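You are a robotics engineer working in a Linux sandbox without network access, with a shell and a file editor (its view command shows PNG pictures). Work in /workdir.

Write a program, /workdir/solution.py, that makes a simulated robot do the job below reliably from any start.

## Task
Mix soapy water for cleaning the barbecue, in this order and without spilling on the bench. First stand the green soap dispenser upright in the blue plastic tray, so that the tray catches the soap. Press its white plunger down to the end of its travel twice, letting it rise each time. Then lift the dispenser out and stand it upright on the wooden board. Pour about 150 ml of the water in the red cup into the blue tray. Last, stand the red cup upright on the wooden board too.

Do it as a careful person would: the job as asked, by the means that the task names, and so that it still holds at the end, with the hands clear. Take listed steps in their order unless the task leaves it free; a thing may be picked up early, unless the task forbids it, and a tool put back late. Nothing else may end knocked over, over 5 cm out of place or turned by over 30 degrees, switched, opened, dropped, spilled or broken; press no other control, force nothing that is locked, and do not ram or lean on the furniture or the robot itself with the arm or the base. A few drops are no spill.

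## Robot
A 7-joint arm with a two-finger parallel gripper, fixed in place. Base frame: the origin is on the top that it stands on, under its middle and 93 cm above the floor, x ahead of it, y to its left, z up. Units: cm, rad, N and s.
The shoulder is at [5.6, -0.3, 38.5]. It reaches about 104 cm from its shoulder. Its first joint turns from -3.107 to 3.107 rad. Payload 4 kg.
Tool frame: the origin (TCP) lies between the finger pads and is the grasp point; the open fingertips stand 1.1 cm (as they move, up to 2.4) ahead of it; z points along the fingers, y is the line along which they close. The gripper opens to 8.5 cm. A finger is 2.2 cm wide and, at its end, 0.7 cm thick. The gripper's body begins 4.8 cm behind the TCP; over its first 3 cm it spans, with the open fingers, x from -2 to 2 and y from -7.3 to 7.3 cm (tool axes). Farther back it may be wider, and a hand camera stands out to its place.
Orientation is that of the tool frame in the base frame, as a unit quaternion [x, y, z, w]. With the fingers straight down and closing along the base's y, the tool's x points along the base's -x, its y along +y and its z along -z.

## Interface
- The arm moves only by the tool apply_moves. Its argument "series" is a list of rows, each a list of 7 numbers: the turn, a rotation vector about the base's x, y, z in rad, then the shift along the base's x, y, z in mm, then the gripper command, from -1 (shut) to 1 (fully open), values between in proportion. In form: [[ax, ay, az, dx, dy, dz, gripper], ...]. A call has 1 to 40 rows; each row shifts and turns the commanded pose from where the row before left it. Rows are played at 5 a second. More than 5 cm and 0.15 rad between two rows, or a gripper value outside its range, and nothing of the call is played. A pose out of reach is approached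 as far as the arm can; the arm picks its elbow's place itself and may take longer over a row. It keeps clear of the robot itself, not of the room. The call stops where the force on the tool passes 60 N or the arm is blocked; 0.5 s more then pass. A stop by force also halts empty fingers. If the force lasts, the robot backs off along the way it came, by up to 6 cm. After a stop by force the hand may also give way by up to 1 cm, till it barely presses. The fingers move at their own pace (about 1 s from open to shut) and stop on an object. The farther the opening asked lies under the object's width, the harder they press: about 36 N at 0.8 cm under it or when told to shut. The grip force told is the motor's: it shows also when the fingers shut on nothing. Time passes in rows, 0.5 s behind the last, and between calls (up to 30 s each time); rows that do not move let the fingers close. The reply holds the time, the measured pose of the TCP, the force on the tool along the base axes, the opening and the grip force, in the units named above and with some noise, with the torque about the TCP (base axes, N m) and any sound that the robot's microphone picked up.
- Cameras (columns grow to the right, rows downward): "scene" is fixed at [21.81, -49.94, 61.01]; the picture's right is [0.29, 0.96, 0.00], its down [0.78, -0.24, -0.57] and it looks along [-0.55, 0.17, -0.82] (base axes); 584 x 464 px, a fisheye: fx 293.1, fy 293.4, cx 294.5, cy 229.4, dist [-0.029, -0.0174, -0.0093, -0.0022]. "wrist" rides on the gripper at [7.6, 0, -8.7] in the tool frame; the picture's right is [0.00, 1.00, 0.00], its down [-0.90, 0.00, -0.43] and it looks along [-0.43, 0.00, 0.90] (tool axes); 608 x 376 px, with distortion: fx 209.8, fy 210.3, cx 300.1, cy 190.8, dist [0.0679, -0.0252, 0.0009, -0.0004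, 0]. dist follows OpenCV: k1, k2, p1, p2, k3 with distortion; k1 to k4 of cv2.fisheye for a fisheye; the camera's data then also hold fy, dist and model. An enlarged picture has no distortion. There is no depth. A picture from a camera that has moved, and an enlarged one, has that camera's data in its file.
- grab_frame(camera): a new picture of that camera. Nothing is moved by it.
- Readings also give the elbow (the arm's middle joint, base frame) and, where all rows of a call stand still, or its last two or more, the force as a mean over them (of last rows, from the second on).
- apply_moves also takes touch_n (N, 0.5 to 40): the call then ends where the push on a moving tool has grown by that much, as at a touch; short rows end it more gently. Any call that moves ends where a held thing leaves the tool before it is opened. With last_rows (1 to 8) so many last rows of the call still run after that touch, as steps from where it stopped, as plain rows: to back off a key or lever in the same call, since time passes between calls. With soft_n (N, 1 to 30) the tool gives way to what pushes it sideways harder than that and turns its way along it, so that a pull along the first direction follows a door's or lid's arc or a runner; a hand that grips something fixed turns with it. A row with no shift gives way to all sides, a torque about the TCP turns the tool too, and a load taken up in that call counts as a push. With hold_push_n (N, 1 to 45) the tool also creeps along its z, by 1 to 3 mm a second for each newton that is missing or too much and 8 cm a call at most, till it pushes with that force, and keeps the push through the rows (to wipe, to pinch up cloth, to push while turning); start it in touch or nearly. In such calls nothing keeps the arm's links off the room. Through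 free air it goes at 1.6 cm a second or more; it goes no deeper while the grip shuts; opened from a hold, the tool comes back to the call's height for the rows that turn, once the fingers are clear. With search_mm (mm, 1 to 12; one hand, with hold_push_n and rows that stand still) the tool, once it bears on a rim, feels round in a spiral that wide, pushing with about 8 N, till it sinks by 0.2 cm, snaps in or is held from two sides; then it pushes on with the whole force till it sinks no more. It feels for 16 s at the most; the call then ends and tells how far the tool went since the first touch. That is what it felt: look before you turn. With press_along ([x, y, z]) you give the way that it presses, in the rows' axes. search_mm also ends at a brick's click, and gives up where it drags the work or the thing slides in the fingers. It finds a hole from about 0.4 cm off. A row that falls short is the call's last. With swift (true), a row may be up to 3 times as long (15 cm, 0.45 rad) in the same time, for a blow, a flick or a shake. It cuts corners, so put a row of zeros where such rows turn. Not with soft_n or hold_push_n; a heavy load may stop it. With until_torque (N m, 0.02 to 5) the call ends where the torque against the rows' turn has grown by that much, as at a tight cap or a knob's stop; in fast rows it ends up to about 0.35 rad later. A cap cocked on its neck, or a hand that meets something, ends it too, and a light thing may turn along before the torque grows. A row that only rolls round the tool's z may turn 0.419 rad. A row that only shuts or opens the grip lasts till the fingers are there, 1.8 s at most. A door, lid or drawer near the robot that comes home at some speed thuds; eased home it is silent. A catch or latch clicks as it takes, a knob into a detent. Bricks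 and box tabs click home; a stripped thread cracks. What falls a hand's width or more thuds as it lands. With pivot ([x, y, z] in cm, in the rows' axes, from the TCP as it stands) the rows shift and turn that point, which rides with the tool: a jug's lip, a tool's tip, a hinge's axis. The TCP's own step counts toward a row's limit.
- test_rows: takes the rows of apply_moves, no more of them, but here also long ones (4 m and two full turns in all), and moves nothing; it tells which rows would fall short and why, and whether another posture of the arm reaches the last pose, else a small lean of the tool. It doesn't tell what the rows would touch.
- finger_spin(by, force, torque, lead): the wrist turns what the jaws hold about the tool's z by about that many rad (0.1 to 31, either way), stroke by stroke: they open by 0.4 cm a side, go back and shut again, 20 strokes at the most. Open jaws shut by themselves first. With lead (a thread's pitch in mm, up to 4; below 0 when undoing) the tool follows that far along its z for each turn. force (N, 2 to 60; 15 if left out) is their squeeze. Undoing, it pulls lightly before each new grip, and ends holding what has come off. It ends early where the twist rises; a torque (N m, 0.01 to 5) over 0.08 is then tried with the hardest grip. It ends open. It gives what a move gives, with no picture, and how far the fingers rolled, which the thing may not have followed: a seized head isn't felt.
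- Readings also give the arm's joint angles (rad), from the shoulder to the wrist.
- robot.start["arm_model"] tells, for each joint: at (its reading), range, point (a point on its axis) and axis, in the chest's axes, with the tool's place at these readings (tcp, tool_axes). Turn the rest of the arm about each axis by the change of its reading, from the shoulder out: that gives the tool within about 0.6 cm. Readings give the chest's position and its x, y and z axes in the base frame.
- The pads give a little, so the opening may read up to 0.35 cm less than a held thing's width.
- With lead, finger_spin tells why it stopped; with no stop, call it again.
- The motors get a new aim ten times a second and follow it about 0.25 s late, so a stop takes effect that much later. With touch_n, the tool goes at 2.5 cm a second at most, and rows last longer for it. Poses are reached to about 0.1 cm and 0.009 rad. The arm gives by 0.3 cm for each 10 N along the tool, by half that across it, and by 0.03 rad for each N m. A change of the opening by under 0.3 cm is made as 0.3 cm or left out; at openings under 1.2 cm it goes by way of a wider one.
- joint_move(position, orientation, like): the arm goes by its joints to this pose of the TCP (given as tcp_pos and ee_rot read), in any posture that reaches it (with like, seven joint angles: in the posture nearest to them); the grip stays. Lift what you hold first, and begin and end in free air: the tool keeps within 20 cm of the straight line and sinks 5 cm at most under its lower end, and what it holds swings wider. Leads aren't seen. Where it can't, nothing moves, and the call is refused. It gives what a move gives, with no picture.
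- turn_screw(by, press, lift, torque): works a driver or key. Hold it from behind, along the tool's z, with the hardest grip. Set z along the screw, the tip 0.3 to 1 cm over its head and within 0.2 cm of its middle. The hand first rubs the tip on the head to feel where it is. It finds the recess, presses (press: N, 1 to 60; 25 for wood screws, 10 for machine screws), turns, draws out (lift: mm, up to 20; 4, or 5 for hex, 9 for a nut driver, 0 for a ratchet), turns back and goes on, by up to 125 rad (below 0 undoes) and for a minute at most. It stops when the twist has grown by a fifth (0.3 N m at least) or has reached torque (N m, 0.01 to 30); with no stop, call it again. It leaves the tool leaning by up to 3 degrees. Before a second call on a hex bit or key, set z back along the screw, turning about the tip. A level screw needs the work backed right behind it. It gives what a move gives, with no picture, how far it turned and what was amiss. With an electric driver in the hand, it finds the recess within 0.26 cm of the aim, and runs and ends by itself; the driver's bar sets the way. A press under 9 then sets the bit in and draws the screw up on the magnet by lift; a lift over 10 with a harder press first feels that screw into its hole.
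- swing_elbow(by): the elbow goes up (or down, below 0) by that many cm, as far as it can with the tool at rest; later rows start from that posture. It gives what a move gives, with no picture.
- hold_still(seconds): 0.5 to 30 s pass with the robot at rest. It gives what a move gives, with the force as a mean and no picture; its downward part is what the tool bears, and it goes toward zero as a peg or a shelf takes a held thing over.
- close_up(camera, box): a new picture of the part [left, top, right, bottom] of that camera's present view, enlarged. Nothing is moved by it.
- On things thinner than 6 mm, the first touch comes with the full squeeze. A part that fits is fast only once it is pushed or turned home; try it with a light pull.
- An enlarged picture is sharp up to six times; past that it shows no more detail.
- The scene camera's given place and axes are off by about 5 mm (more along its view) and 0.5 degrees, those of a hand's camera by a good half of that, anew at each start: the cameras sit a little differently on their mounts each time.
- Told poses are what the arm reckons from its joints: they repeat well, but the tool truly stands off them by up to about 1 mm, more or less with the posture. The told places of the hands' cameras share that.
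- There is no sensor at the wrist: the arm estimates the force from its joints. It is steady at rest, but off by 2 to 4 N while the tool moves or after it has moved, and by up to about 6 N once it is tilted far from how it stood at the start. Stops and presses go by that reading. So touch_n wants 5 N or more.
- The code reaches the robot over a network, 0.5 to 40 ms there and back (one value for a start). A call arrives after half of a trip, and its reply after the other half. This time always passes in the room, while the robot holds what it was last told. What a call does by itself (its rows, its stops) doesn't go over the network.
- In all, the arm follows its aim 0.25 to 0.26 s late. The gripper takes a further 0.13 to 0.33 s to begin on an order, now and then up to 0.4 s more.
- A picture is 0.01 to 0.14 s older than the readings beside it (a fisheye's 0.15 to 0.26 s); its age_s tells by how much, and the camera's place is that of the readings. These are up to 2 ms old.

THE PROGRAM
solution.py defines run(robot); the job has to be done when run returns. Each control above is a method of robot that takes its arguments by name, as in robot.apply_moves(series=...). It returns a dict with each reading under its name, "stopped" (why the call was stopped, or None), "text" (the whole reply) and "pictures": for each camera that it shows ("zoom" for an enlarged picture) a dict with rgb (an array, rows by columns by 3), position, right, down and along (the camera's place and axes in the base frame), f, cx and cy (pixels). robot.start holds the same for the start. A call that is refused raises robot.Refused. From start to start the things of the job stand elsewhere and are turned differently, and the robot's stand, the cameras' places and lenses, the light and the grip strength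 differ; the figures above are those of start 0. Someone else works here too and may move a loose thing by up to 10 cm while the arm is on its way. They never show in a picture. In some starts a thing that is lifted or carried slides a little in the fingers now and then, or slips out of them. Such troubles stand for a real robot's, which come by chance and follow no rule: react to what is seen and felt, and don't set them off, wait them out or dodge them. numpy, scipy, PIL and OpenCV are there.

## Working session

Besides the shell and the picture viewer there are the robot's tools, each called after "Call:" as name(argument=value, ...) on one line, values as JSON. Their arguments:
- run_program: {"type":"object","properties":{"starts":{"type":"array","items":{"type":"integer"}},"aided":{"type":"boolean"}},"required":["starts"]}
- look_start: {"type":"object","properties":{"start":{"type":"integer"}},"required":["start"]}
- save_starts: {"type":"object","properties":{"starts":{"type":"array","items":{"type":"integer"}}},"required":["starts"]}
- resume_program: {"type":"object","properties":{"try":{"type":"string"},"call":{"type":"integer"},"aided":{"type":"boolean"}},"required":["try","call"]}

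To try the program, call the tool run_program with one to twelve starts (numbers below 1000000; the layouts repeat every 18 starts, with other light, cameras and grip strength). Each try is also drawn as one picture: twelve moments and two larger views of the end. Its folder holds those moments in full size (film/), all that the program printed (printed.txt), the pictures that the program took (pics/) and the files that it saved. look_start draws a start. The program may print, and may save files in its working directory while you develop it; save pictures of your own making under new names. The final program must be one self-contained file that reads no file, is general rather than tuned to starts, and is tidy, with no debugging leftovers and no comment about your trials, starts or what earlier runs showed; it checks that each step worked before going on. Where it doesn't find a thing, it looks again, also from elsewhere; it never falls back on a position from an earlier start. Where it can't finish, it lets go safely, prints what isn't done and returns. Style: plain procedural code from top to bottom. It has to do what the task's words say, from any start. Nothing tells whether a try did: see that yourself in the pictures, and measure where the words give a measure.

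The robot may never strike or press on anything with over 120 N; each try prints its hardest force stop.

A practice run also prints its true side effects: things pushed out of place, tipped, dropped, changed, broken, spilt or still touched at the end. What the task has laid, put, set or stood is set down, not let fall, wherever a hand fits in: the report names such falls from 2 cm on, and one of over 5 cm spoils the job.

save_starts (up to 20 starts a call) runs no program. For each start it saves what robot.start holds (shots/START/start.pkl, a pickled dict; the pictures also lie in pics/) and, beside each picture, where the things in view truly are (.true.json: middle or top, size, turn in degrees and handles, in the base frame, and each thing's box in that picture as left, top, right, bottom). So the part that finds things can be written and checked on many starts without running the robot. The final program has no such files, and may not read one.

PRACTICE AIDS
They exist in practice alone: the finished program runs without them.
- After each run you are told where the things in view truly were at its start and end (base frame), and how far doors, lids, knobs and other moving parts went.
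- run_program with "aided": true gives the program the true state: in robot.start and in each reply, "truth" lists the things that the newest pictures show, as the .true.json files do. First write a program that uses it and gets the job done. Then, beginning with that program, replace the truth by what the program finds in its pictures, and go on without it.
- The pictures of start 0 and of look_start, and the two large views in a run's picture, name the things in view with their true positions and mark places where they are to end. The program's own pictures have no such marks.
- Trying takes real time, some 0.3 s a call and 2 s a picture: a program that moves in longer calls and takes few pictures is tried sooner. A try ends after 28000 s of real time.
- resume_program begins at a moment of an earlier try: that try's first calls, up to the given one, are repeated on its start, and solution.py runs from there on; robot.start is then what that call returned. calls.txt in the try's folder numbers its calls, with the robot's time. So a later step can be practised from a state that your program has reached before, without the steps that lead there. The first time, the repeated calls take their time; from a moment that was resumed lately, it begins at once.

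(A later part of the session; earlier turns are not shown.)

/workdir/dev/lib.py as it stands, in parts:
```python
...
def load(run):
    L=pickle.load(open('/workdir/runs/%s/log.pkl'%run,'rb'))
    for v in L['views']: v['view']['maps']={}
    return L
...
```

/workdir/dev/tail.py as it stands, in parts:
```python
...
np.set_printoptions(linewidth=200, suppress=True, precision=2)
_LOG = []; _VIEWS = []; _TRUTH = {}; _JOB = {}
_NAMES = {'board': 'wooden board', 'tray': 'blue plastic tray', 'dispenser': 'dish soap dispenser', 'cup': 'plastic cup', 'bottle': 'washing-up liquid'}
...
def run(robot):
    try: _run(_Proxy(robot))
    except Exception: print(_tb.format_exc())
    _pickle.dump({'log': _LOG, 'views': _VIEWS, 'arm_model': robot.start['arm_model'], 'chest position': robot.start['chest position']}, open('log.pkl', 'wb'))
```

Call:
run_program(starts=[0,1,2,3,4,5], aided=true)

```text
start 0: the program ran to its end; ended at 342 s after 225 calls; force stops 0; side effects: none; picture: runs/017_start0/film.png
truly, at the start (base frame, cm): dish soap dispenser middle [5.4, 32.6, 6.6], turned -31.0 degrees; blue plastic tray middle [25.7, -12.6, 2.8], turned -171.0 degrees; dish soap pump middle [4.8, 31.5, 16.5], slid to -0.0 (shut 0.0, open 1.3); wooden board middle [18.2, -54.5, 1.1], turned -151.0 degrees; plastic cup middle [16.7, 28.0, 5.0], turned 10.0 degrees
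truly, at the end (base frame, cm): dish soap dispenser middle [27.6, -49.0, 8.8], turned 20.0 degrees; blue plastic tray middle [25.7, -12.6, 2.8], turned -171.0 degrees; dish soap pump middle [28.1, -50.2, 18.7], slid to -0.0 (shut 0.0, open 1.3); wooden board middle [18.2, -54.5, 1.1], turned -151.0 degrees; plastic cup middle [14.4, -56.5, 7.2], turned -120.0 degrees
truly, parts that move: dish soap pump slides from 0 (shut) to 13 (open) mm: -0 at the start, -0 to 13 on the way, -0 at the end; left grill knob turns from 0 (shut) to 180 (open) degrees: 0 at the start, 0 to 0 on the way, 0 at the end
94 -30.25  16.  ] w 7.04 q [-2.04  1.46 -0.89  1.59 -0.11  1.13  2.19] 1.3s
[183 280.9s] look tray(0.29,0.80,0) q0.87 s0.49 m1.3 
[185 282.0s] look tray(0.27,0.85,1) q0.85 s0.50 m0.0 
[185 282.0s] glimpse ['tray'] -> True tcp [ 30.94 -30.2   16.01] w 7.04 q [-2.04  1.46 -0.89  1.59 -0.11  1.13  2.19] 1.5s
[185 282.0s] route [-2.03  1.47 -0.89  1.83  0.22  1.28  2.21] cost 2.02 1.0s
[185 282.0s] route [-2.03  1.47 -0.89  1.83  0.22  1.28  2.21] cost 2.02 1.0s
[185 282.0s] route [-2.03  1.47 -0.89  1.83  0.22  1.28  2.21] cost 2.02 1.0s
[185 282.0s] route [-1.45  1.16  0.    1.99  2.32 -1.29  0.01] cost 2.19 1.0s
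[187 288.7s] travel [] -> {'dip': 0.28, 'heading': 1.22, 'side': -0.79, 'cost': 1.99} tcp [ 21.27 -14.14  15.23] w 7.04 q [-2.03  1.47 -0.88  1.84  0.21  1.28  2.22] 4.1s
[188 288.7s] carry ['tray'] -> {'dip': 0.28, 'heading': 1.22, 'side': -0.79, 'cost': 1.99} tcp [ 21.27 -14.14  15.23] w 7.04 q [-2.03  1.47 -0.88  1.84  0.21  1.28  2.22] 6.0s
[197 304.5s] pour [] -> None tcp [ 21.17 -14.15  15.17] w 7.04 q [-2.03  1.47 -0.88  1.84  0.21  1.27  2.22] 7.9s
[201 311.7s] travel [] -> {'cost': 3.01} tcp [  5.78 -40.04  15.99] w 7.04 q [-2.49  1.49 -0.88  1.26 -0.03  1.52  2.2 ] 1.2s
[202 311.7s] look boar(1.27,0.77,1) q0.34 s0.42 m1.3 
[204 312.9s] look boar(1.27,0.77,1) q0.34 s0.42 m0.0 
[204 312.9s] glimpse ['board'] -> True tcp [  5.81 -40.03  15.99] w 7.04 q [-2.49  1.49 -0.88  1.26 -0.03  1.52  2.2 ] 1.5s
[211 323.7s] travel [] -> {'dip': 0.28, 'cost': 0.95} tcp [ 14.32 -56.4   13.86] w 7.04 q [-2.3   1.56 -0.89  1.11 -0.27  1.2   2.11] 1.1s
[212 323.7s] carry ['board'] -> {'dip': 0.28, 'cost': 0.95} tcp [ 14.32 -56.4   13.86] w 7.04 q [-2.3   1.56 -0.89  1.11 -0.27  1.2   2.11] 2.8s
[214 328.6s] lower [] -> True tcp [ 14.4  -56.51   9.35] w 7.04 q [-2.27  1.65 -0.87  1.03 -0.25  1.22  2.16] 0.0s
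[216 332.4s] let_go [] -> None tcp [  2.79 -56.37  12.67] w 8.53 q [-2.35  1.62 -0.84  0.8  -0.23  1.52  2.12] 0.0s
[217 332.4s] look cup(0.17,0.12) q0.96 s1.00 m0.3 
[222 341.1s] travel [] -> {'cost': 0.84} tcp [  7.65 -51.65  32.4 ] w 8.53 q [-1.8   0.56  0.    1.46 -0.47  1.19  1.82] 0.3s
[223 341.1s] look boar(0.20,0.13,1) q0.44 s1.00 m1.2 
[225 342.3s] look boar(0.24,0.13,0) q0.44 s1.00 m0.0 
[225 342.3s] stands_on ['cup', 'board'] -> True tcp [  7.62 -51.64  32.45] w 8.53 q [-1.8   0.56  0.    1.46 -0.47  1.19  1.82] 0.7s
[225 342.3s] stand ['cup', 'board'] -> None tcp [  7.62 -51.64  32.45] w 8.53 q [-1.8   0.56  0.    1.46 -0.47  1.19  1.82] 3.5s

start 1: the program ran to its end; ended at 326 s after 203 calls; force stops 0; side effects: none; picture: runs/017_start1/film.png
truly, at the start (base frame, cm): dish soap dispenser middle [21.1, 31.6, 6.6], turned 127.0 degrees; blue plastic tray middle [25.2, 53.4, 2.8], turned -124.0 degrees; dish soap pump middle [22.1, 32.4, 16.5], slid to -0.0 (shut 0.0, open 1.3); wooden board middle [64.8, 69.2, 1.1], turned 18.0 degrees; plastic cup middle [5.1, 36.8, 5.0], turned 118.0 degrees; washing-up liquid middle [-18.3, 17.0, 11.3], turned 135.0 degrees
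truly, at the end (base frame, cm): dish soap dispenser middle [54.2, 65.7, 8.8], turned -92.0 degrees; blue plastic tray middle [25.3, 53.4, 2.8], turned -124.0 degrees; dish soap pump middle [52.9, 65.7, 18.7], slid to -0.0 (shut 0.0, open 1.3); wooden board middle [64.8, 69.2, 1.1], turned 18.0 degrees; plastic cup middle [71.9, 65.7, 7.2], turned 7.0 degrees
truly, parts that move: dish soap pump slides from 0 (shut) to 13 (open) mm: -0 at the start, -0 to 13 on the way, -0 at the end; top bench drawer slides from 0 (shut) to 330 (open) mm: 0 at the start, 0 to 0 on the way, 0 at the end
p'] -> True tcp [ 5.59 36.89 13.24] w 6.92 q [ 0.78  1.14 -0.11  1.87  2.22 -1.17 -0.18] 1.1s
[162 263.1s] travel [] -> {'cost': 4.57} tcp [19.17 34.97 16.01] w 6.92 q [ 0.42  1.05 -0.03  2.02  2.04 -1.18 -0.09] 1.2s
[163 263.1s] look tray(-0.04,0.66,-0) q0.82 s0.61 m1.1 
[165 264.4s] look tray(-0.06,0.66,-0) q0.81 s0.62 m0.0 
[165 264.4s] glimpse ['tray'] -> True tcp [19.15 34.95 16.  ] w 6.92 q [ 0.42  1.05 -0.03  2.02  2.05 -1.18 -0.09] 1.4s
[172 274.9s] travel [] -> {'dip': 0.4, 'heading': 2.09, 'side': -0.79, 'cost': 3.01} tcp [24.09 48.84 15.24] w 6.92 q [ 0.65  1.07  0.01  1.96  1.5  -1.17 -0.12] 1.0s
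[173 274.9s] carry ['tray'] -> {'dip': 0.4, 'heading': 2.09, 'side': -0.79, 'cost': 3.01} tcp [24.09 48.84 15.24] w 6.92 q [ 0.65  1.07  0.01  1.96  1.5  -1.17 -0.12] 2.8s
[182 290.8s] pour [] -> None tcp [24.2  48.91 15.22] w 6.92 q [ 0.62  1.08 -0.02  1.95  1.51 -1.15 -0.12] 4.0s
[185 296.6s] travel [] -> {'cost': 3.39} tcp [45.35 53.66 16.  ] w 6.92 q [ 0.53  1.09 -0.05  1.74  1.16 -0.99 -0.29] 1.2s
[186 296.6s] look boar(0.13,-0.03,-1) q0.46 s0.66 m0.0 
[186 296.6s] glimpse ['board'] -> True tcp [45.35 53.66 16.  ] w 6.92 q [ 0.53  1.09 -0.05  1.74  1.16 -0.99 -0.29] 1.3s
[186 296.6s] route [ 0.83  1.41  0.45  0.89  0.8  -0.6  -1.03] cost 2.97 1.0s
[186 296.6s] route [ 1.05  1.65  1.3   0.9   0.42 -0.85 -1.57] cost 1.95 1.0s
[186 296.6s] route [ 0.68  1.52 -0.    0.55 -1.63  0.5   1.87] cost 8.06 0.9s
[186 296.6s] route [ 0.83  1.41  0.45  0.89  0.8  -0.6  -1.03] cost 1.50 0.9s
[193 310.3s] travel [] -> {'dip': 0.4, 'cost': 1.43} tcp [71.64 65.36 13.88] w 6.92 q [ 0.81  1.41  0.39  0.89  0.83 -0.58 -1.  ] 3.9s
[194 310.3s] carry ['board'] -> {'dip': 0.4, 'cost': 1.43} tcp [71.64 65.36 13.88] w 6.92 q [ 0.81  1.41  0.39  0.89  0.83 -0.58 -1.  ] 5.5s
[196 315.5s] lower [] -> True tcp [71.72 65.37  9.44] w 6.92 q [ 0.8   1.5   0.38  0.82  0.75 -0.59 -0.93] 0.0s
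[198 320.1s] let_go [] -> None tcp [66.17 55.61 14.08] w 8.52 q [ 0.81  1.24  0.41  1.41  0.63 -0.89 -0.68] 0.0s
[199 320.1s] look cup(-0.07,-0.07) q0.97 s1.00 m0.1 
[202 325.9s] travel [] -> {'cost': 1.02} tcp [54.74 56.96 20.93] w 8.52 q [ 0.86  0.86 -0.01  1.45  0.01  0.13  0.  ] 0.1s
[203 325.9s] look boar(0.05,-0.03,-0) q0.39 s0.95 m0.1 
[203 325.9s] stands_on ['cup', 'board'] -> True tcp [54.74 56.96 20.93] w 8.52 q [ 0.86  0.86 -0.01  1.45  0.01  0.13  0.  ] 0.4s
[203 325.9s] stand ['cup', 'board'] -> None tcp [54.74 56.96 20.93] w 8.52 q [ 0.86  0.86 -0.01  1.45  0.01  0.13  0.  ] 5.9s

start 2: the program ran to its end; ended at 274 s after 182 calls; force stops 0; side effects: none; picture: runs/017_start2/film.png
truly, at the start (base frame, cm): dish soap dispenser middle [28.8, -34.6, 6.6], turned -128.0 degrees; blue plastic tray middle [49.1, -39.0, 2.8], turned 62.0 degrees; dish soap pump middle [27.8, -33.8, 16.5], slid to -0.0 (shut 0.0, open 1.3); wooden board middle [72.8, -65.4, 1.1], turned -51.0 degrees; plastic cup middle [27.2, -13.0, 5.0], turned 14.0 degrees
truly, at the end (base frame, cm): dish soap dispenser middle [61.4, -59.6, 8.8], turned 4.0 degrees; blue plastic tray middle [49.2, -39.0, 2.8], turned 62.0 degrees; dish soap pump middle [61.5, -60.8, 18.7], slid to -0.0 (shut 0.0, open 1.3); wooden board middle [72.8, -65.4, 1.1], turned -51.0 degrees; plastic cup middle [70.0, -52.7, 7.2], turned -147.0 degrees
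truly, parts that move: dish soap pump slides from 0 (shut) to 13 (open) mm: -0 at the start, -0 to 13 on the way, -0 at the end; top bench drawer slides from 0 (shut) to 330 (open) mm: 0 at the start, 0 to 0 on the way, 0 at the end
  7.32] w 7.08 q [-1.46  1.18 -0.44  1.91 -0.11  0.88  2.6 ] 0.2s
[137 204.4s] take ['cup'] -> True tcp [ 27.17 -13.4   13.28] w 7.08 q [-1.49  1.04 -0.5   1.96 -0.13  0.96  2.57] 1.2s
[142 212.4s] travel [] -> {'cost': 5.94} tcp [ 30.95 -32.9   15.97] w 7.08 q [-1.65  1.06 -0.44  1.56 -0.35  1.18  2.42] 0.8s
[143 212.4s] look tray(0.49,0.17,0) q0.80 s0.80 m0.7 
[145 213.7s] look tray(0.47,0.19,0) q0.79 s0.82 m0.0 
[145 213.7s] glimpse ['tray'] -> True tcp [ 30.96 -32.88  16.02] w 7.08 q [-1.65  1.06 -0.44  1.55 -0.35  1.18  2.42] 1.3s
[151 225.4s] travel [] -> {'dip': 0.66, 'heading': 0.35, 'side': 0.79, 'cost': 3.91} tcp [ 47.33 -43.47  15.16] w 7.08 q [-1.49  1.11 -0.46  1.45 -0.71  0.81  2.16] 0.5s
[152 225.4s] carry ['tray'] -> {'dip': 0.66, 'heading': 0.35, 'side': 0.79, 'cost': 3.91} tcp [ 47.33 -43.47  15.16] w 7.08 q [-1.49  1.11 -0.46  1.45 -0.71  0.81  2.16] 2.2s
[161 242.2s] pour [] -> None tcp [ 47.24 -43.54  15.36] w 7.08 q [-1.49  1.11 -0.46  1.46 -0.72  0.8   2.17] 3.5s
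[161 242.2s] route [-0.63  1.2  -0.45  1.14 -1.23 -0.46  1.4 ] cost 0.96 1.1s
[166 252.3s] travel [] -> {'cost': 3.79} tcp [ 80.9  -41.67  15.98] w 7.08 q [-0.6   1.19 -0.38  1.14 -1.27 -0.42  1.38] 1.2s
[167 252.3s] look boar(0.07,0.89,0) q0.54 s0.63 m0.8 
[169 253.5s] look boar(-0.01,0.84,0) q0.54 s0.63 m0.1 
[169 253.5s] glimpse ['board'] -> True tcp [ 80.9  -41.68  15.94] w 7.08 q [-0.6   1.19 -0.38  1.14 -1.26 -0.42  1.38] 1.5s
[171 258.6s] travel [] -> {'dip': 0.66, 'cost': 1.87} tcp [ 70.04 -52.27  13.99] w 7.08 q [-0.6   1.32 -0.43  0.89 -1.54 -0.96  1.3 ] 1.2s
[172 258.6s] carry ['board'] -> {'dip': 0.66, 'cost': 1.87} tcp [ 70.04 -52.27  13.99] w 7.08 q [-0.6   1.32 -0.43  0.89 -1.54 -0.96  1.3 ] 3.2s
[174 263.9s] lower [] -> True tcp [ 70.07 -52.31   9.52] w 7.08 q [-0.58  1.39 -0.4   0.86 -1.5  -0.93  1.24] 0.0s
[176 268.9s] let_go [] -> None tcp [ 68.25 -43.    16.84] w 8.53 q [-0.52  1.16 -0.43  1.19 -1.53 -1.04  1.09] 0.0s
[177 268.9s] look cup(0.06,0.05) q0.96 s1.00 m0.1 
[179 272.2s] travel [] -> {'cost': 0.94} tcp [ 67.38 -49.65  20.95] w 8.53 q [-0.71  1.07 -0.46  1.08 -1.89 -0.83  1.69] 0.1s
[180 272.2s] look boar(0.12,0.11,0) q0.49 s0.95 m0.7 
[182 273.6s] look boar(0.12,0.14,0) q0.49 s0.95 m0.0 
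[182 273.6s] stands_on ['cup', 'board'] -> True tcp [ 67.36 -49.65  20.92] w 8.53 q [-0.71  1.07 -0.46  1.08 -1.88 -0.83  1.69] 0.6s
[182 273.6s] stand ['cup', 'board'] -> None tcp [ 67.36 -49.65  20.92] w 8.53 q [-0.71  1.07 -0.46  1.08 -1.88 -0.83  1.69] 3.8s

start 3: the program ran to its end; ended at 300 s after 204 calls; force stops 0; side effects: dish soap tipped; dish soap was pushed out of place; picture: runs/017_start3/film.png
truly, at the start (base frame, cm): dish soap dispenser middle [32.7, 12.1, 6.6], turned 105.0 degrees; blue plastic tray middle [58.2, 8.8, 2.8], turned -153.0 degrees; dish soap pump middle [33.9, 12.4, 16.5], slid to -0.0 (shut 0.0, open 1.3); wooden board middle [102.3, 8.3, 1.1], turned -78.0 degrees; plastic cup middle [15.0, 31.7, 5.0], turned -56.0 degrees; washing-up liquid middle [5.0, 32.3, 11.3], turned 90.0 degrees
truly, at the end (base frame, cm): dish soap dispenser middle [94.0, 18.2, 8.8], turned -178.0 degrees; blue plastic tray middle [58.2, 8.8, 2.8], turned -153.0 degrees; dish soap pump middle [94.0, 19.4, 18.7], slid to -0.0 (shut 0.0, open 1.3); wooden board middle [102.3, 8.3, 1.1], turned -78.0 degrees; plastic cup middle [98.4, 1.7, 7.2], turned -161.0 degrees
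truly, parts that move: dish soap pump slides from 0 (shut) to 13 (open) mm: -0 at the start, -0 to 13 on the way, -0 at the end; top bench drawer slides from 0 (shut) to 330 (open) mm: 0 at the start, 0 to 0 on the way, 0 at the end
3  -0.02] 0.1s
[152 219.8s] look cup(0.12,-0.09) q0.78 s1.00 m0.3 
[154 222.4s] look cup(0.03,0.04) q0.80 s1.00 m0.2 
[156 228.0s] close_in ['cup'] -> True tcp [26.45 31.54  7.26] w 6.93 q [ 0.04  1.39 -0.15  1.94  1.98 -1.08  0.1 ] 0.2s
[159 230.0s] take ['cup'] -> True tcp [26.43 31.49 13.29] w 6.93 q [ 0.03  1.23 -0.17  2.04  1.98 -1.1   0.05] 1.0s
[162 235.6s] travel [] -> {'cost': 3.92} tcp [38.74  5.18 15.98] w 6.93 q [-0.72  1.14 -0.01  2.05  2.11 -1.26  0.04] 1.1s
[163 235.6s] look tray(0.94,-0.14,1) q0.74 s0.64 m1.8 
[165 236.9s] look tray(0.88,-0.23,0) q0.75 s0.63 m0.1 
[165 236.9s] glimpse ['tray'] -> True tcp [38.74  5.22 16.02] w 6.93 q [-0.72  1.14 -0.01  2.05  2.11 -1.26  0.04] 1.5s
[172 248.5s] travel [] -> {'dip': 0.28, 'heading': 1.22, 'side': -0.79, 'cost': 2.2} tcp [54.36  6.18 15.24] w 6.93 q [-0.52  1.17  0.01  1.8   1.78 -1.33 -0.17] 0.8s
[173 248.5s] carry ['tray'] -> {'dip': 0.28, 'heading': 1.22, 'side': -0.79, 'cost': 2.2} tcp [54.36  6.18 15.24] w 6.93 q [-0.52  1.17  0.01  1.8   1.78 -1.33 -0.17] 2.6s
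[182 265.2s] pour [] -> None tcp [54.34  6.17 15.25] w 6.93 q [-0.53  1.18 -0.01  1.8   1.79 -1.32 -0.16] 4.8s
[188 276.4s] travel [] -> {'cost': 2.12} tcp [83.73 12.05 15.97] w 6.93 q [-0.14  1.25 -0.02  1.38  1.03 -0.96 -0.45] 1.0s
[189 276.4s] look boar(0.60,-0.09,0) q0.48 s0.45 m0.5 
[191 277.6s] look boar(0.39,-0.07,1) q0.50 s0.44 m0.2 
[191 277.6s] glimpse ['board'] -> True tcp [83.69 12.13 16.01] w 6.93 q [-0.14  1.25 -0.02  1.38  1.04 -0.96 -0.45] 1.2s
[193 282.4s] travel [] -> {'dip': 0.28, 'cost': 0.87} tcp [98.23  1.56 13.98] w 6.93 q [ 0.04  1.47  0.48  0.89  0.65 -0.78 -0.89] 1.0s
[194 282.4s] carry ['board'] -> {'dip': 0.28, 'cost': 0.87} tcp [98.23  1.56 13.98] w 6.93 q [ 0.04  1.47  0.48  0.89  0.65 -0.78 -0.89] 2.4s
[196 287.5s] lower [] -> True tcp [98.33  1.6   9.54] w 6.93 q [ 0.02  1.57  0.46  0.79  0.61 -0.77 -0.85] 0.0s
[198 292.1s] let_go [] -> None tcp [87.33 -2.4  12.77] w 8.53 q [ 0.02  1.36  0.46  1.38  0.56 -1.13 -0.64] 0.0s
[199 292.1s] look cup(0.02,-0.09) q0.98 s1.00 m0.2 
[203 299.8s] travel [] -> {'cost': 0.97} tcp [83.07  8.26 28.22] w 8.53 q [ 0.14  0.81  0.    1.28  0.26  0.37 -0.35] 0.1s
[204 299.8s] look boar(0.26,-0.02,1) q0.40 s0.98 m0.1 
[204 299.8s] stands_on ['cup', 'board'] -> True tcp [83.07  8.26 28.22] w 8.53 q [ 0.14  0.81  0.    1.28  0.26  0.37 -0.35] 0.4s
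[204 299.8s] stand ['cup', 'board'] -> None tcp [83.07  8.26 28.22] w 8.53 q [ 0.14  0.81  0.    1.28  0.26  0.37 -0.35] 2.8s

start 4: the program ran to its end; ended at 177 s after 118 calls; force stops 0; side effects: soap bottle is still touched; picture: runs/017_start4/film.png
truly, at the start (base frame, cm): dish soap dispenser middle [24.2, 18.8, 6.6], turned -44.0 degrees; blue plastic tray middle [28.1, 53.3, 2.8], turned -38.0 degrees; dish soap pump middle [23.3, 17.9, 16.5], slid to -0.0 (shut 0.0, open 1.3); wooden board middle [57.6, 72.7, 1.1], turned -88.0 degrees; plastic cup middle [20.0, 40.0, 5.0], turned -8.0 degrees
truly, at the end (base frame, cm): dish soap dispenser middle [44.4, 51.7, 14.9], turned 58.0 degrees; blue plastic tray middle [28.1, 53.4, 2.8], turned -38.0 degrees; dish soap pump middle [45.5, 51.0, 24.8], slid to -0.0 (shut 0.0, open 1.3); wooden board middle [57.6, 72.7, 1.1], turned -88.0 degrees; plastic cup middle [20.0, 40.0, 5.0], turned -8.0 degrees
truly, parts that move: dish soap pump slides from 0 (shut) to 13 (open) mm: -0 at the start, -0 to 13 on the way, -0 at the end; top bench drawer slides from 0 (shut) to 330 (open) mm: 0 at the start, 0 to 0 on the way, 0 at the end
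5 ] w 8.48 q [ 1.03  0.79 -0.07  0.99 -0.3   1.42  1.76] 0.5s
[ 94 139.3s] travel [] -> {'cost': 0.68} tcp [28.97 54.7  33.46] w 8.48 q [ 1.08  0.75 -0.01  0.98 -0.17  1.43  1.74] 0.1s
[ 95 139.3s] look disp(-0.14,0.04,4) q0.93 s1.00 m0.3 
      spout 318 clarity 1.27
[101 150.3s] travel [] -> {'dip': 0.7, 'turn': 3.8, 'heading': 1.75, 'cost': 3.25} tcp [26.78 47.02 15.7 ] w 8.48 q [ 0.72  0.83 -0.05  2.21  1.04 -0.79 -0.08] 0.0s
[102 150.3s] look disp(-0.21,0.47,0) q0.82 s1.00 m0.4 
[104 153.3s] look disp(-0.16,0.23,0) q0.84 s1.00 m0.2 
[106 158.5s] close_in ['dispenser'] -> True tcp [25.16 56.27  8.01] w 7.48 q [ 0.89  1.06 -0.08  1.96  0.87 -0.74 -0.06] 0.4s
[107 160.8s] take ['dispenser'] -> True tcp [25.19 56.26 16.49] w 7.48 q [ 0.85  0.85 -0.15  2.    0.99 -0.59 -0.24] 1.0s
[111 168.5s] travel [] -> {'cost': 2.3} tcp [64.42 55.36 15.84] w 7.48 q [ 0.64  1.06 -0.01  1.33  1.32 -0.31 -1.03] 1.2s
[112 168.5s] look boar(-0.15,0.35,0) q0.68 s0.33 UNSEEN 
[112 168.5s] route [ 0.9   1.    0.    1.5   1.37 -0.51 -0.87] cost 0.97 1.1s
[113 171.1s] travel [] -> {'cost': 2.43} tcp [39.7  66.22 16.04] w 7.48 q [ 0.88  1.   -0.04  1.49  1.4  -0.48 -0.87] 1.2s
[114 171.1s] look boar(-0.15,0.35,0) q0.00 s0.00 UNSEEN 
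[117 176.8s] travel [] -> {'cost': 3.16} tcp [44.37 51.69 15.96] w 7.48 q [ 0.56  1.02  0.01  1.47  1.9  -0.92 -0.85] 1.3s
[118 176.8s] look boar(-0.15,0.35,0) q0.48 s0.27 UNSEEN 
[118 176.8s] glimpse ['board'] -> False tcp [44.37 51.69 15.96] w 7.48 q [ 0.56  1.02  0.01  1.47  1.9  -0.92 -0.85] 4.2s
Traceback (most recent call last):
  File "solution.py", line 1167, in run
    try: _run(_Proxy(robot))
         ~~~~^^^^^^^^^^^^^^^
  File "solution.py", line 1097, in run
    stand(job, "dispenser", "board")
    ~~~~~^^^^^^^^^^^^^^^^^^^^^^^^^^^
  File "solution.py", line 1140, in g
    t = _time.process_time(); r = f(*a, **k); after(r, _time.process_time() - t, *a, **k); return r
                                  ~^^^^^^^^^
  File "solution.py", line 974, in stand
    way = carry(job, support, next_ways) if job["held"] or take(job, name, next_ways) else None
          ~~~~~^^^^^^^^^^^^^^^^^^^^^^^^^
  File "solution.py", line 1140, in g
    t = _time.process_time(); r = f(*a, **k); after(r, _time.process_time() - t, *a, **k); return r
                                  ~^^^^^^^^^
  File "solution.py", line 958, in carry
    raise RuntimeError(f"could not bring the {held['name']} to the {support}")
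RuntimeError: could not bring the dispenser to the board

start 5: the program ran to its end; ended at 402 s after 275 calls; force stops 0; side effects: none; picture: runs/017_start5/film.png
truly, at the start (base frame, cm): dish soap dispenser middle [46.4, 30.5, 6.6], turned -164.0 degrees; blue plastic tray middle [25.5, 46.9, 2.8], turned 128.0 degrees; dish soap pump middle [46.0, 31.7, 16.5], slid to -0.0 (shut 0.0, open 1.3); wooden board middle [54.4, 69.1, 1.1], turned 94.0 degrees; plastic cup middle [4.9, 45.9, 5.0], turned 33.0 degrees
truly, at the end (base frame, cm): dish soap dispenser middle [47.7, 73.9, 8.8], turned 179.0 degrees; blue plastic tray middle [25.5, 46.9, 2.8], turned 128.0 degrees; dish soap pump middle [47.7, 75.1, 18.7], slid to -0.0 (shut 0.0, open 1.3); wooden board middle [54.4, 69.1, 1.1], turned 94.0 degrees; plastic cup middle [54.4, 58.9, 7.2], turned -44.0 degrees
truly, parts that move: dish soap pump slides from 0 (shut) to 13 (open) mm: -0 at the start, -0 to 13 on the way, -0 at the end
33 337.6s] look cup(-1.07,0.56) q0.90 s1.00 m0.1 
[235 343.4s] close_in ['cup'] -> True tcp [ 3.32 47.08  7.3 ] w 7.0 q [ 0.83  1.3  -0.18  2.03  1.45 -1.    0.22] 0.3s
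[238 345.4s] take ['cup'] -> True tcp [ 3.28 47.02 13.2 ] w 7.0 q [ 0.81  1.15 -0.22  2.12  1.46 -0.98  0.15] 1.1s
[241 350.9s] travel [] -> {'cost': 3.41} tcp [20.17 29.38 15.99] w 6.92 q [ 0.3   1.04  0.01  2.06  2.15 -1.19 -0.03] 1.2s
[242 350.9s] look tray(-0.57,1.31,1) q0.75 s0.69 m1.6 
[244 352.2s] look tray(-0.55,1.27,1) q0.75 s0.69 m0.0 
[244 352.2s] glimpse ['tray'] -> True tcp [20.16 29.41 15.98] w 6.92 q [ 0.3   1.04  0.01  2.06  2.15 -1.19 -0.03] 1.5s
[250 362.1s] travel [] -> {'dip': 0.4, 'heading': 2.09, 'side': -0.79, 'cost': 1.76} tcp [23.82 42.92 15.19] w 6.92 q [ 0.52  1.07  0.01  2.07  1.57 -1.18  0.01] 0.9s
[251 362.1s] carry ['tray'] -> {'dip': 0.4, 'heading': 2.09, 'side': -0.79, 'cost': 1.76} tcp [23.82 42.92 15.19] w 6.92 q [ 0.52  1.07  0.01  2.07  1.57 -1.18  0.01] 2.8s
[260 378.1s] pour [] -> None tcp [23.78 43.   15.23] w 6.92 q [ 0.51  1.07 -0.01  2.07  1.58 -1.16 -0.01] 7.8s
[260 378.1s] route [ 0.67  1.12 -0.    1.61  0.27 -0.77 -0.11] cost 0.97 0.9s
[265 386.6s] travel [] -> {'cost': 1.38} tcp [63.71 53.29 15.99] w 6.92 q [ 0.66  1.12 -0.02  1.61  0.27 -0.77 -0.1 ] 1.0s
[266 386.6s] look boar(-0.05,1.31,-1) q0.52 s0.44 m0.4 
[266 386.6s] glimpse ['board'] -> True tcp [63.71 53.29 15.99] w 6.92 q [ 0.66  1.12 -0.02  1.61  0.27 -0.77 -0.1 ] 1.1s
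[267 389.5s] travel [] -> {'dip': 0.4, 'cost': 0.31} tcp [54.84 59.13 14.04] w 6.92 q [ 0.76  1.15 -0.03  1.65  0.33 -0.84 -0.09] 1.0s
[268 389.5s] scene look MOVED tray(1.81,-0.90,1)
[268 389.5s] carry ['board'] -> {'dip': 0.4, 'cost': 0.31} tcp [54.84 59.13 14.04] w 6.92 q [ 0.76  1.15 -0.03  1.65  0.33 -0.84 -0.09] 2.4s
[270 395.5s] lower [] -> True tcp [54.69 59.26  9.28] w 6.92 q [ 0.77  1.26 -0.03  1.6   0.3  -0.9  -0.06] 0.0s
[272 399.5s] let_go [] -> None tcp [49.17 49.65 13.97] w 8.47 q [ 0.69  1.1  -0.02  2.02  0.34 -1.15  0.01] 0.0s
[273 399.5s] look cup(0.35,1.11) q0.95 s1.00 m0.4 
[274 401.6s] travel [] -> {'cost': 1.31} tcp [44.16 52.73 16.25] w 8.47 q [ 0.85  0.9  -0.03  2.02  0.19 -0.73 -0.02] 0.1s
[275 401.6s] look boar(0.12,1.03,-1) q0.41 s0.96 m0.3 
[275 401.6s] stands_on ['cup', 'board'] -> True tcp [44.16 52.73 16.25] w 8.47 q [ 0.85  0.9  -0.03  2.02  0.19 -0.73 -0.02] 0.2s
[275 401.6s] stand ['cup', 'board'] -> None tcp [44.16 52.73 16.25] w 8.47 q [ 0.85  0.9  -0.03  2.02  0.19 -0.73 -0.02] 2.7s
```

```bash
cd /workdir && python - <<'E'
s=open('dev/tail.py').read()
s=s.replace("_LOG = [];","_OUT = open('debug.txt', 'w'); _print = print\ndef print(*a): _print(*a, file=_OUT, flush=True)\n_LOG = [];")
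s=s.replace("except Exception: print(_tb.format_exc())","except Exception: print(_tb.format_exc()); _print(_tb.format_exc()[-300:])")
open('dev/tail.py','w').write(s)
E
cut -c1-200 runs/017_start3/printed.txt | head -120
```

```text
      spout 20 clarity 0.76
[  0   0.0s] find benc@(48.0,12.0) tray(0.12,0.56,-0) disp(0.24,-0.49,5) cup(-0.18,-0.02) 0.6s
[  4   7.8s] travel [] -> {'cost': 1.08} tcp [57.76  1.48 29.48] w 8.53 q [-0.24  0.38  0.    2.08 -1.31  0.48  1.91] 0.1s
      spout 20 clarity 0.76
[  5   7.8s] find benc@(50.0,12.0) tray(0.40,-0.06,0) boar(0.59,0.23,0) disp(0.24,-0.49,5) cup(-0.18,-0.02) 0.9s
[  8  14.4s] travel [] -> {'cost': 0.9} tcp [36.56  8.6  36.03] w 8.53 q [ 0.04  0.08 -0.07  1.94 -0.18  1.13  1.72] 0.1s
      spout 16 clarity 0.77
[  9  14.4s] find benc@(50.0,12.0) tray(0.11,-0.14,-0) boar(0.30,0.23,1) disp(0.02,-0.30,1) cup(-0.14,-0.13) 1.2s
[ 12  20.6s] travel [] -> {'cost': 2.27} tcp [ 1.34 29.98 22.98] w 8.53 q [ 0.74  1.06 -0.9   1.7   0.07  1.34  2.21] 0.1s
      spout 16 clarity 0.77
[ 13  20.6s] find benc@(56.0,12.0) tray(0.11,-0.14,-0) boar(0.30,0.23,1) disp(0.02,-0.30,1) cup(-0.14,-0.13) 1.2s
[ 16  26.8s] travel [] -> {'cost': 0.68} tcp [35.85  9.16 33.08] w 8.53 q [ 0.1   0.18 -0.07  1.93 -0.13  1.14  2.34] 0.1s
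[ 17  26.8s] look disp(0.06,-0.22,1) q0.91 s1.00 m0.1 
      spout 16 clarity 1.00
[ 24  40.1s] travel [] -> {'dip': 0.56, 'turn': -1.47, 'heading': 1.75, 'cost': 2.37} tcp [34.59  1.58 13.97] w 8.53 q [-0.62  1.    0.02  1.96  2.43 -1.16 -0.12] 0.1s
[ 25  40.1s] look disp(-0.15,0.42,1) q0.87 s1.00 m0.7 
[ 27  41.3s] look disp(-0.11,0.34,1) q0.86 s1.00 m0.1 
[ 29  44.1s] look disp(-0.02,0.21,1) q0.84 s1.00 m0.2 
[ 31  49.8s] close_in ['dispenser'] -> True tcp [32.8  11.93  7.66] w 7.48 q [-0.52  1.17 -0.12  2.11  2.17 -0.84  0.06] 0.3s
[ 32  51.7s] take ['dispenser'] -> True tcp [32.83 11.9  13.72] w 7.48 q [-0.51  1.   -0.12  2.17  2.21 -0.92 -0.04] 1.1s
[ 37  59.0s] travel [] -> {'cost': 2.91} tcp [40.6   1.75 16.01] w 7.48 q [-0.6   0.95  0.03  1.93  2.28 -1.19 -0.21] 0.5s
[ 38  59.0s] look tray(0.39,0.58,0) q0.73 s0.65 m0.8 
[ 40  60.3s] look tray(0.24,0.67,0) q0.74 s0.65 m0.2 
[ 40  60.3s] glimpse ['tray'] -> True tcp [40.63  1.78 16.01] w 7.48 q [-0.6   0.95  0.03  1.93  2.28 -1.19 -0.21] 0.8s
[ 46  69.3s] travel [] -> {'dip': 0.56, 'turn': -1.47, 'cost': 1.08} tcp [55.53  7.93 16.45] w 7.48 q [-0.32  1.09  0.02  1.42  2.24 -1.38 -0.57] 0.4s
[ 47  69.3s] carry ['tray'] -> {'dip': 0.56, 'turn': -1.47, 'cost': 1.08} tcp [55.53  7.93 16.45] w 7.48 q [-0.32  1.09  0.02  1.42  2.24 -1.38 -0.57] 1.2s
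[ 49  75.5s] lower [] -> True tcp [55.52  7.95  8.09] w 7.48 q [-0.32  1.25  0.02  1.36  2.21 -1.31 -0.48] 0.0s
[ 51  79.3s] let_go [] -> None tcp [56.76 -2.12 14.43] w 8.53 q [-0.44  1.2   0.09  1.19  2.3  -1.56 -0.56] 0.0s
[ 52  79.3s] look disp(-0.16,0.24,1) q0.93 s1.00 m0.1 
[ 55  84.9s] travel [] -> {'cost': 0.96} tcp [58.42  5.4  28.67] w 8.53 q [ 0.49  0.74  0.9   1.43  2.39 -1.34 -1.06] 0.5s
[ 56  84.9s] look tray(-0.88,0.11,0) q0.54 s1.00 m1.2 
[ 58  86.3s] look tray(-0.47,-0.66,0) q0.54 s1.00 m0.9 
[ 60  87.7s] look tray(-0.88,0.07,0) q0.56 s1.00 m0.8 
[ 62  89.1s] look tray(-0.86,0.11,0) q0.55 s1.00 m0.0 
[ 62  89.1s] stands_on ['dispenser', 'tray'] -> True tcp [58.43  5.38 28.67] w 8.53 q [ 0.49  0.74  0.9   1.43  2.39 -1.34 -1.06] 2.0s
[ 62  89.1s] stand ['dispenser', 'tray'] -> None tcp [58.43  5.38 28.67] w 8.53 q [ 0.49  0.74  0.9   1.43  2.39 -1.34 -1.06] 4.3s
[ 63  90.7s] travel [] -> {'heading': 1.75, 'dip': 1.48, 'cost': 0.63} tcp [55.17  9.27 32.37] w 8.53 q [ 0.66  0.64  0.91  1.46  2.55 -1.33 -1.08] 0.1s
[ 64  90.7s] look disp(-0.20,-0.36,1) q0.60 s1.00 m0.6 
[ 66  92.0s] look disp(-0.16,-0.32,1) q0.60 s1.00 m0.1 
[ 77 112.3s] stroke [] -> True tcp [55.05  8.77 22.25] w 0.0 q [ 0.62  0.76  0.84  1.61  2.44 -1.11 -0.96] 0.0s
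[ 86 127.2s] stroke [] -> True tcp [55.06  8.65 22.49] w 0.0 q [ 0.62  0.75  0.84  1.61  2.44 -1.11 -0.96] 0.0s
[ 88 131.3s] pump [] -> None tcp [55.21  9.35 32.37] w 8.53 q [ 0.66  0.64  0.91  1.45  2.55 -1.34 -1.08] 0.3s
[ 89 132.5s] travel [] -> {'cost': 1.12} tcp [55.35  3.73 33.46] w 8.53 q [ 0.5   0.61  0.91  1.47  2.49 -1.38 -1.09] 0.1s
[ 90 132.5s] look disp(-0.25,-0.10,1) q0.89 s1.00 m0.2 
      spout 12 clarity 1.24
[ 98 147.2s] travel [] -> {'dip': 0.44, 'turn': -4.68, 'heading': 4.89, 'cost': 3.05} tcp [53.47 19.18 13.09] w 8.53 q [ 1.02  1.37  0.45  1.03  0.44  1.52 -2.33] 0.1s
[ 99 147.2s] look disp(0.22,-0.58,0) q0.95 s1.00 m0.7 
[101 148.4s] look disp(0.22,-0.58,0) q0.95 s1.00 m0.0 
[103 151.2s] look disp(0.11,-0.36,0) q0.93 s1.00 m0.2 
[105 156.8s] close_in ['dispenser'] -> True tcp [55.72  8.25  8.02] w 7.48 q [ 0.93  1.39  0.5   1.26  0.48  1.22 -2.39] 0.4s
[106 159.1s] take ['dispenser'] -> True tcp [55.71  8.23 16.48] w 7.48 q [ 0.94  1.22  0.52  1.35  0.52  1.26 -2.32] 1.0s
[113 170.5s] travel [] -> {'cost': 3.79} tcp [86.02 -0.63 15.95] w 7.48 q [ 0.68  1.4   0.92  1.18  0.59  0.35 -1.88] 1.2s
[114 170.5s] look boar(-0.47,0.45,0) q0.53 s0.35 m0.8 
[116 171.7s] look boar(-0.38,0.28,0) q0.52 s0.37 m0.2 
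[116 171.7s] glimpse ['board'] -> True tcp [85.95 -0.59 15.95] w 7.48 q [ 0.68  1.4   0.92  1.18  0.59  0.35 -1.89] 1.4s
[119 177.4s] travel [] -> {'dip': 0.44, 'cost': 2.02} tcp [93.87 18.14 14.25] w 7.48 q [ 0.73  1.56  1.19  1.09  0.6  -0.32 -1.86] 1.2s
[120 177.4s] carry ['board'] -> {'dip': 0.44, 'cost': 2.02} tcp [93.87 18.14 14.25] w 7.48 q [ 0.73  1.56  1.19  1.09  0.6  -0.32 -1.86] 3.2s
[122 182.3s] lower [] -> True tcp [93.93 18.13  9.86] w 7.48 q [ 0.73  1.68  1.26  1.04  0.49 -0.32 -1.88] 0.0s
[124 186.6s] let_go [] -> None tcp [83.02 18.15 14.91] w 8.53 q [ 1.    1.62  1.34  1.57  0.39 -0.58 -1.82] 0.0s
[125 186.6s] look disp(0.39,-0.12,0) q0.85 s1.00 m0.1 
[129 194.2s] travel [] -> {'cost': 0.95} tcp [86.99  3.09 20.98] w 8.53 q [ 0.15  1.04  0.48  1.12  1.94 -0.65 -1.96] 0.1s
[130 194.2s] look boar(0.09,-0.02,1) q0.47 s0.96 m0.6 
[132 195.4s] look boar(0.07,0.02,1) q0.48 s0.96 m0.0 
[132 195.4s] stands_on ['dispenser', 'board'] -> True tcp [86.98  3.13 20.96] w 8.53 q [ 0.15  1.04  0.48  1.12  1.94 -0.65 -1.96] 0.4s
[132 195.4s] stand ['dispenser', 'board'] -> None tcp [86.98  3.13 20.96] w 8.53 q [ 0.15  1.04  0.48  1.12  1.94 -0.65 -1.96] 4.6s
[136 203.2s] travel [] -> {'cost': 1.02} tcp [27.04 21.33 26.48] w 8.53 q [ 0.54  0.49  0.43  2.07  2.42 -1.27 -0.36] 0.1s
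[137 203.2s] look cup(-9.48,-0.36) q0.63 s1.00 m1.9 
[139 204.4s] look cup(-9.48,-0.39) q0.63 s1.00 m0.0 
[141 208.6s] travel [] -> {'dip': 0.28, 'turn': -2.44, 'heading': 2.44, 'cost': 2.84} tcp [25.78 23.76 10.47] w 8.53 q [ 0.12  1.29  0.01  1.77  2.34 -1.36 -0.05] 0.1s
[142 208.6s] look cup(0.01,0.24) q0.79 s0.87 m9.5 
[144 209.8s] look cup(0.01,0.24) q0.79 s0.87 m0.0 
[144 209.8s] close_in ['cup'] -> False tcp [25.81 23.76 10.48] w 8.53 q [ 0.12  1.29  0.01  1.77  2.34 -1.36 -0.05] 0.2s
[146 212.0s] let_go [] -> None tcp [25.8  23.75 10.48] w 8.53 q [ 0.12  1.29  0.01  1.77  2.34 -1.36 -0.05] 0.0s
[146 212.0s] take ['cup'] -> False tcp [25.8  23.75 10.48] w 8.53 q [ 0.12  1.29  0.01  1.77  2.34 -1.36 -0.05] 1.0s
[148 215.5s] travel [] -> {'cost': 0.92} tcp [34.16 18.17 26.43] w 8.53 q [ 0.03  0.49  0.01  2.03  2.46 -1.12 -0.6 ] 0.1s
[149 215.5s] look cup(-0.21,0.02) q0.72 s1.00 m0.3 
[151 219.8s] travel [] -> {'dip': 0.28, 'turn': -2.09, 'heading': 2.09, 'cost': 2.66} tcp [31.89 21.45 10.49] w 8.53 q [-0.11  1.28 -0.01  1.83  2.21 -1.3  -0.02] 0.1s
[152 219.8s] look cup(0.12,-0.09) q0.78 s1.00 m0.3 
[154 222.4s] look cup(0.03,0.04) q0.80 s1.00 m0.2 
[156 228.0s] close_in ['cup'] -> True tcp [26.45 31.54  7.26] w 6.93 q [ 0.04  1.39 -0.15  1.94  1.98 -1.08  0.1 ] 0.2s
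[159 230.0s] take ['cup'] -> True tcp [26.43 31.49 13.29] w 6.93 q [ 0.03  1.23 -0.17  2.04  1.98 -1.1   0.05] 1.0s
[162 235.6s] travel [] -> {'cost': 3.92} tcp [38.74  5.18 15.98] w 6.93 q [-0.72  1.14 -0.01  2.05  2.11 -1.26  0.04] 1.1s
[163 235.6s] look tray(0.94,-0.14,1) q0.74 s0.64 m1.8 
[165 236.9s] look tray(0.88,-0.23,0) q0.75 s0.63 m0.1 
[165 236.9s] glimpse ['tray'] -> True tcp [38.74  5.22 16.02] w 6.93 q [-0.72  1.14 -0.01  2.05  2.11 -1.26  0.04] 1.5s
[172 248.5s] travel [] -> {'dip': 0.28, 'heading': 1.22, 'side': -0.79, 'cost': 2.2} tcp [54.36  6.18 15.24] w 6.93 q [-0.52  1.17  0.01  1.8   1.78 -1.33 -0.17] 0.8s
[173 248.5s] carry ['tray'] -> {'dip': 0.28, 'heading': 1.22, 'side': -0.79, 'cost': 2.2} tcp [54.36  6.18 15.24] w 6.93 q [-0.52  1.17  0.01  1.8   1.78 -1.33 -0.17] 2.6s
[182 265.2s] pour [] -> None tcp [54.34  6.17 15.25] w 6.93 q [-0.53  1.18 -0.01  1.8   1.79 -1.32 -0.16] 4.8s
[188 276.4s] travel [] -> {'cost': 2.12} tcp [83.73 12.05 15.97] w 6.93 q [-0.14  1.25 -0.02  1.38  1.03 -0.96 -0.45] 1.0s
[189 276.4s] look boar(0.60,-0.09,0) q0.48 s0.45 m0.5 
[191 277.6s] look boar(0.39,-0.07,1) q0.50 s0.44 m0.2 
[191 277.6s] glimpse ['board'] -> True tcp [83.69 12.13 16.01] w 6.93 q [-0.14  1.25 -0.02  1.38  1.04 -0.96 -0.45] 1.2s
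[193 282.4s] travel [] -> {'dip': 0.28, 'cost': 0.87} tcp [98.23  1.56 13.98] w 6.93 q [ 0.04  1.47  0.48  0.89  0.65 -0.78 -0.89] 1.0s
[194 282.4s] carry ['board'] -> {'dip': 0.28, 'cost': 0.87} tcp [98.23  1.56 13.98] w 6.93 q [ 0.04  1.47  0.48  0.89  0.65 -0.78 -0.89] 2.4s
[196 287.5s] lower [] -> True tcp [98.33  1.6   9.54] w 6.93 q [ 0.02  1.57  0.46  0.79  0.61 -0.77 -0.85] 0.0s
[198 292.1s] let_go [] -> None tcp [87.33 -2.4  12.77] w 8.53 q [ 0.02  1.36  0.46  1.38  0.56 -1.13 -0.64] 0.0s
[199 292.1s] look cup(0.02,-0.09) q0.98 s1.00 m0.2 
[203 299.8s] travel [] -> {'cost': 0.97} tcp [83.07  8.26 28.22] w 8.53 q [ 0.14  0.81  0.    1.28  0.26  0.37 -0.35] 0.1s
[204 299.8s] look boar(0.26,-0.02,1) q0.40 s0.98 m0.1 
[204 299.8s] stands_on ['cup', 'board'] -> True tcp [83.07  8.26 28.22] w 8.53 q [ 0.14  0.81  0.    1.28  0.26  0.37 -0.35] 0.4s
[204 299.8s] stand ['cup', 'board'] -> None tcp [83.07  8.26 28.22] w 8.53 q [ 0.14  0.81  0.    1.28  0.26  0.37 -0.35] 2.8s
```

View /workdir/runs/017_start3/film.png

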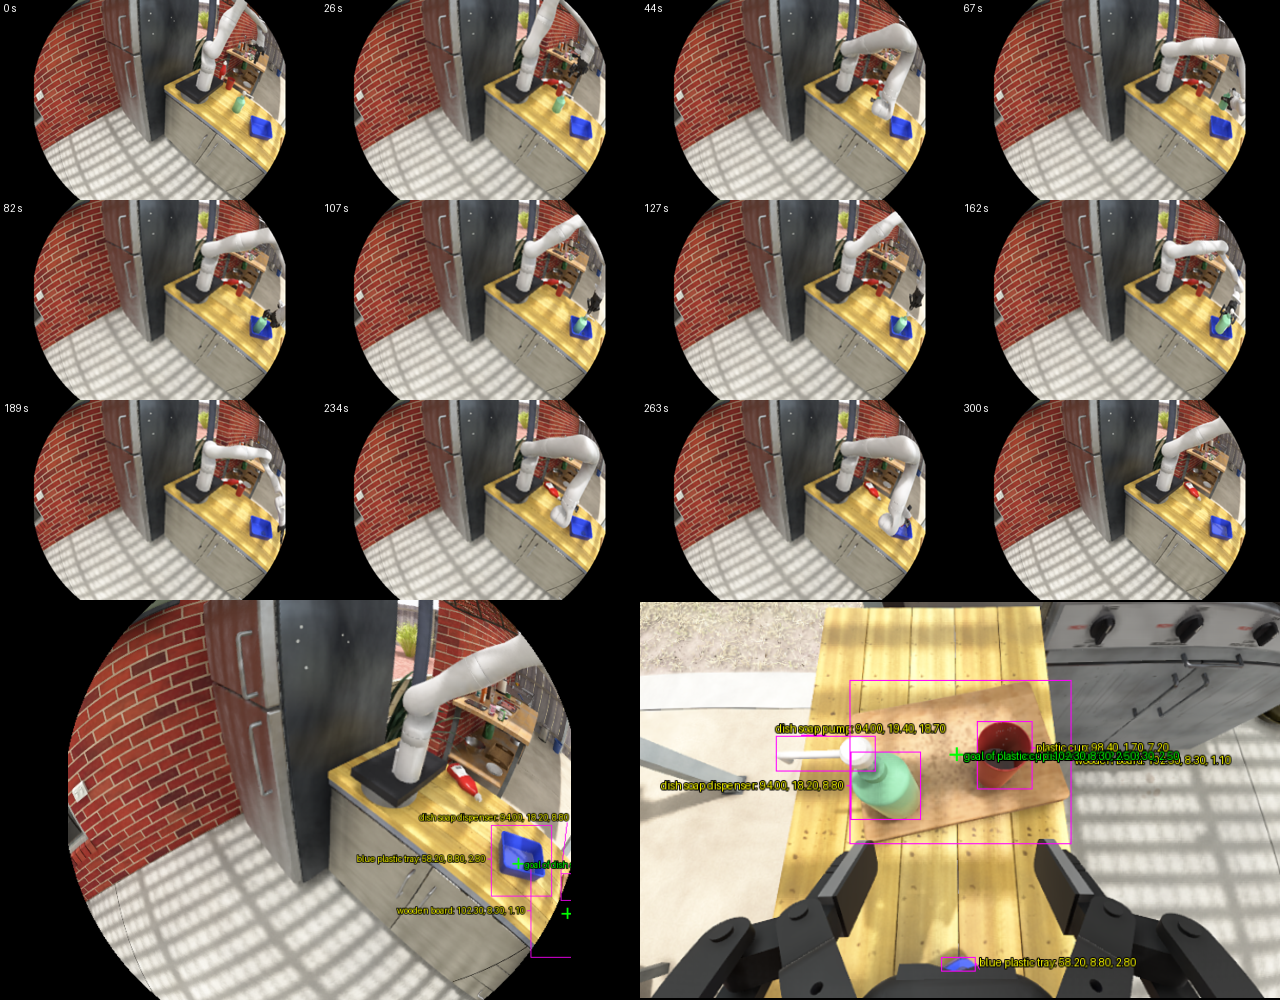

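```bash
cd /workdir/dev && cat base.py | head -50; python - <<'E'
import json,glob
for s in (1,3,6,7):
    for f in glob.glob('/workdir/shots/%d/pics/*scene*.true.json'%s):
        d=json.load(open(f))
        d=d if isinstance(d,list) else d.get('things',d)
        for t in d:
            if 'washing' in t['name']: print(s,t)
E
```

```text
import numpy as np, cv2, pickle
from scipy.spatial.transform import Rotation as Rot
def tool_R(az, dip, roll=0.0):
    z=np.array([np.cos(az)*np.cos(dip),np.sin(az)*np.cos(dip),-np.sin(dip)])
    x=np.array([np.cos(az)*np.sin(dip),np.sin(az)*np.sin(dip),np.cos(dip)])
    R=np.column_stack([x,np.cross(z,x),z])
    return R@Rot.from_rotvec([0,0,roll]).as_matrix()
S={}
LOG=[]
def note(r,tag=''):
    S['r']=r
    if 'tcp_pos' in r:
        S['p']=np.array(r['tcp_pos']); S['R']=Rot.from_quat(r['ee_rot']).as_matrix()
    LOG.append((tag,r))
    return r
def rows_to(p,R,g,step=4.0,turn=0.12):
    d=np.array(p,float)-S['p']; w=Rot.from_matrix(R@S['R'].T).as_rotvec()
    n=max(1,int(np.ceil(max(np.linalg.norm(d)/step,np.linalg.norm(w)/turn))))
    return [[*map(float,w/n),*map(float,d*10/n),g]]*n
def go(robot,p,R,g=1,step=4.0,turn=0.12,**k):
    rows=rows_to(p,R,g,step,turn)
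    for i in range(0,len(rows),40):
        r=note(robot.apply_moves(series=rows[i:i+40],**k),'move')
    print('go',np.round(p,2),'->',r['tcp_pos'],'rot err %.4f'%Rot.from_matrix(R@S['R'].T).magnitude(),r['stopped'],r['joint angles'],r['wrist_force'],r['width'],r['grip_force'],list(r.get('pictures',{})))
    return r
def proj(pic,P):
    d=np.atleast_2d(P)-pic['position']
    x=d@pic['right']/(d@pic['along']); y=d@pic['down']/(d@pic['along'])
    if pic.get('model')=='radial':
        k=pic['dist']; r2=x*x+y*y; s=1+k[0]*r2+k[1]*r2*r2
        x,y=x*s+2*k[2]*x*y+k[3]*(r2+2*x*x),y*s+k[2]*(r2+2*y*y)+2*k[3]*x*y
    return np.stack([pic['cx']+pic['f']*x,pic['cy']+pic.get('fy',pic['f'])*y],-1)
def zoom(robot,P,half,tag):
    pic=note(robot.grab_frame(camera='wrist'),tag)['pictures']['wrist']
    u,v=proj(pic,P)[0]
    return note(robot.close_up(camera='wrist',box=[int(max(0,u-half)),int(max(0,v-half)),int(min(607,u+half)),int(min(375,v+half))]),tag+'_z')
def dump():
    pickle.dump(LOG,open('log.pkl','wb'))
def truth(r,name):
    return [t for t in r['truth'] if t['name']==name][0]
1 {'name': 'washing-up liquid', 'centre': [-18.3, 17.0, 11.3], 'size': [7.8, 5.0, 22.5], 'yaw': 135.0, 'tilt': 0, 'foot_top_z': [0.0, 22.5], 'box': [511, 291, 563, 334]}
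3 {'name': 'washing-up liquid', 'centre': [5.0, 32.3, 11.3], 'size': [7.8, 5.0, 22.5], 'yaw': 90.0, 'tilt': 0, 'foot_top_z': [0.0, 22.5], 'box': [424, 139, 452, 188]}
```

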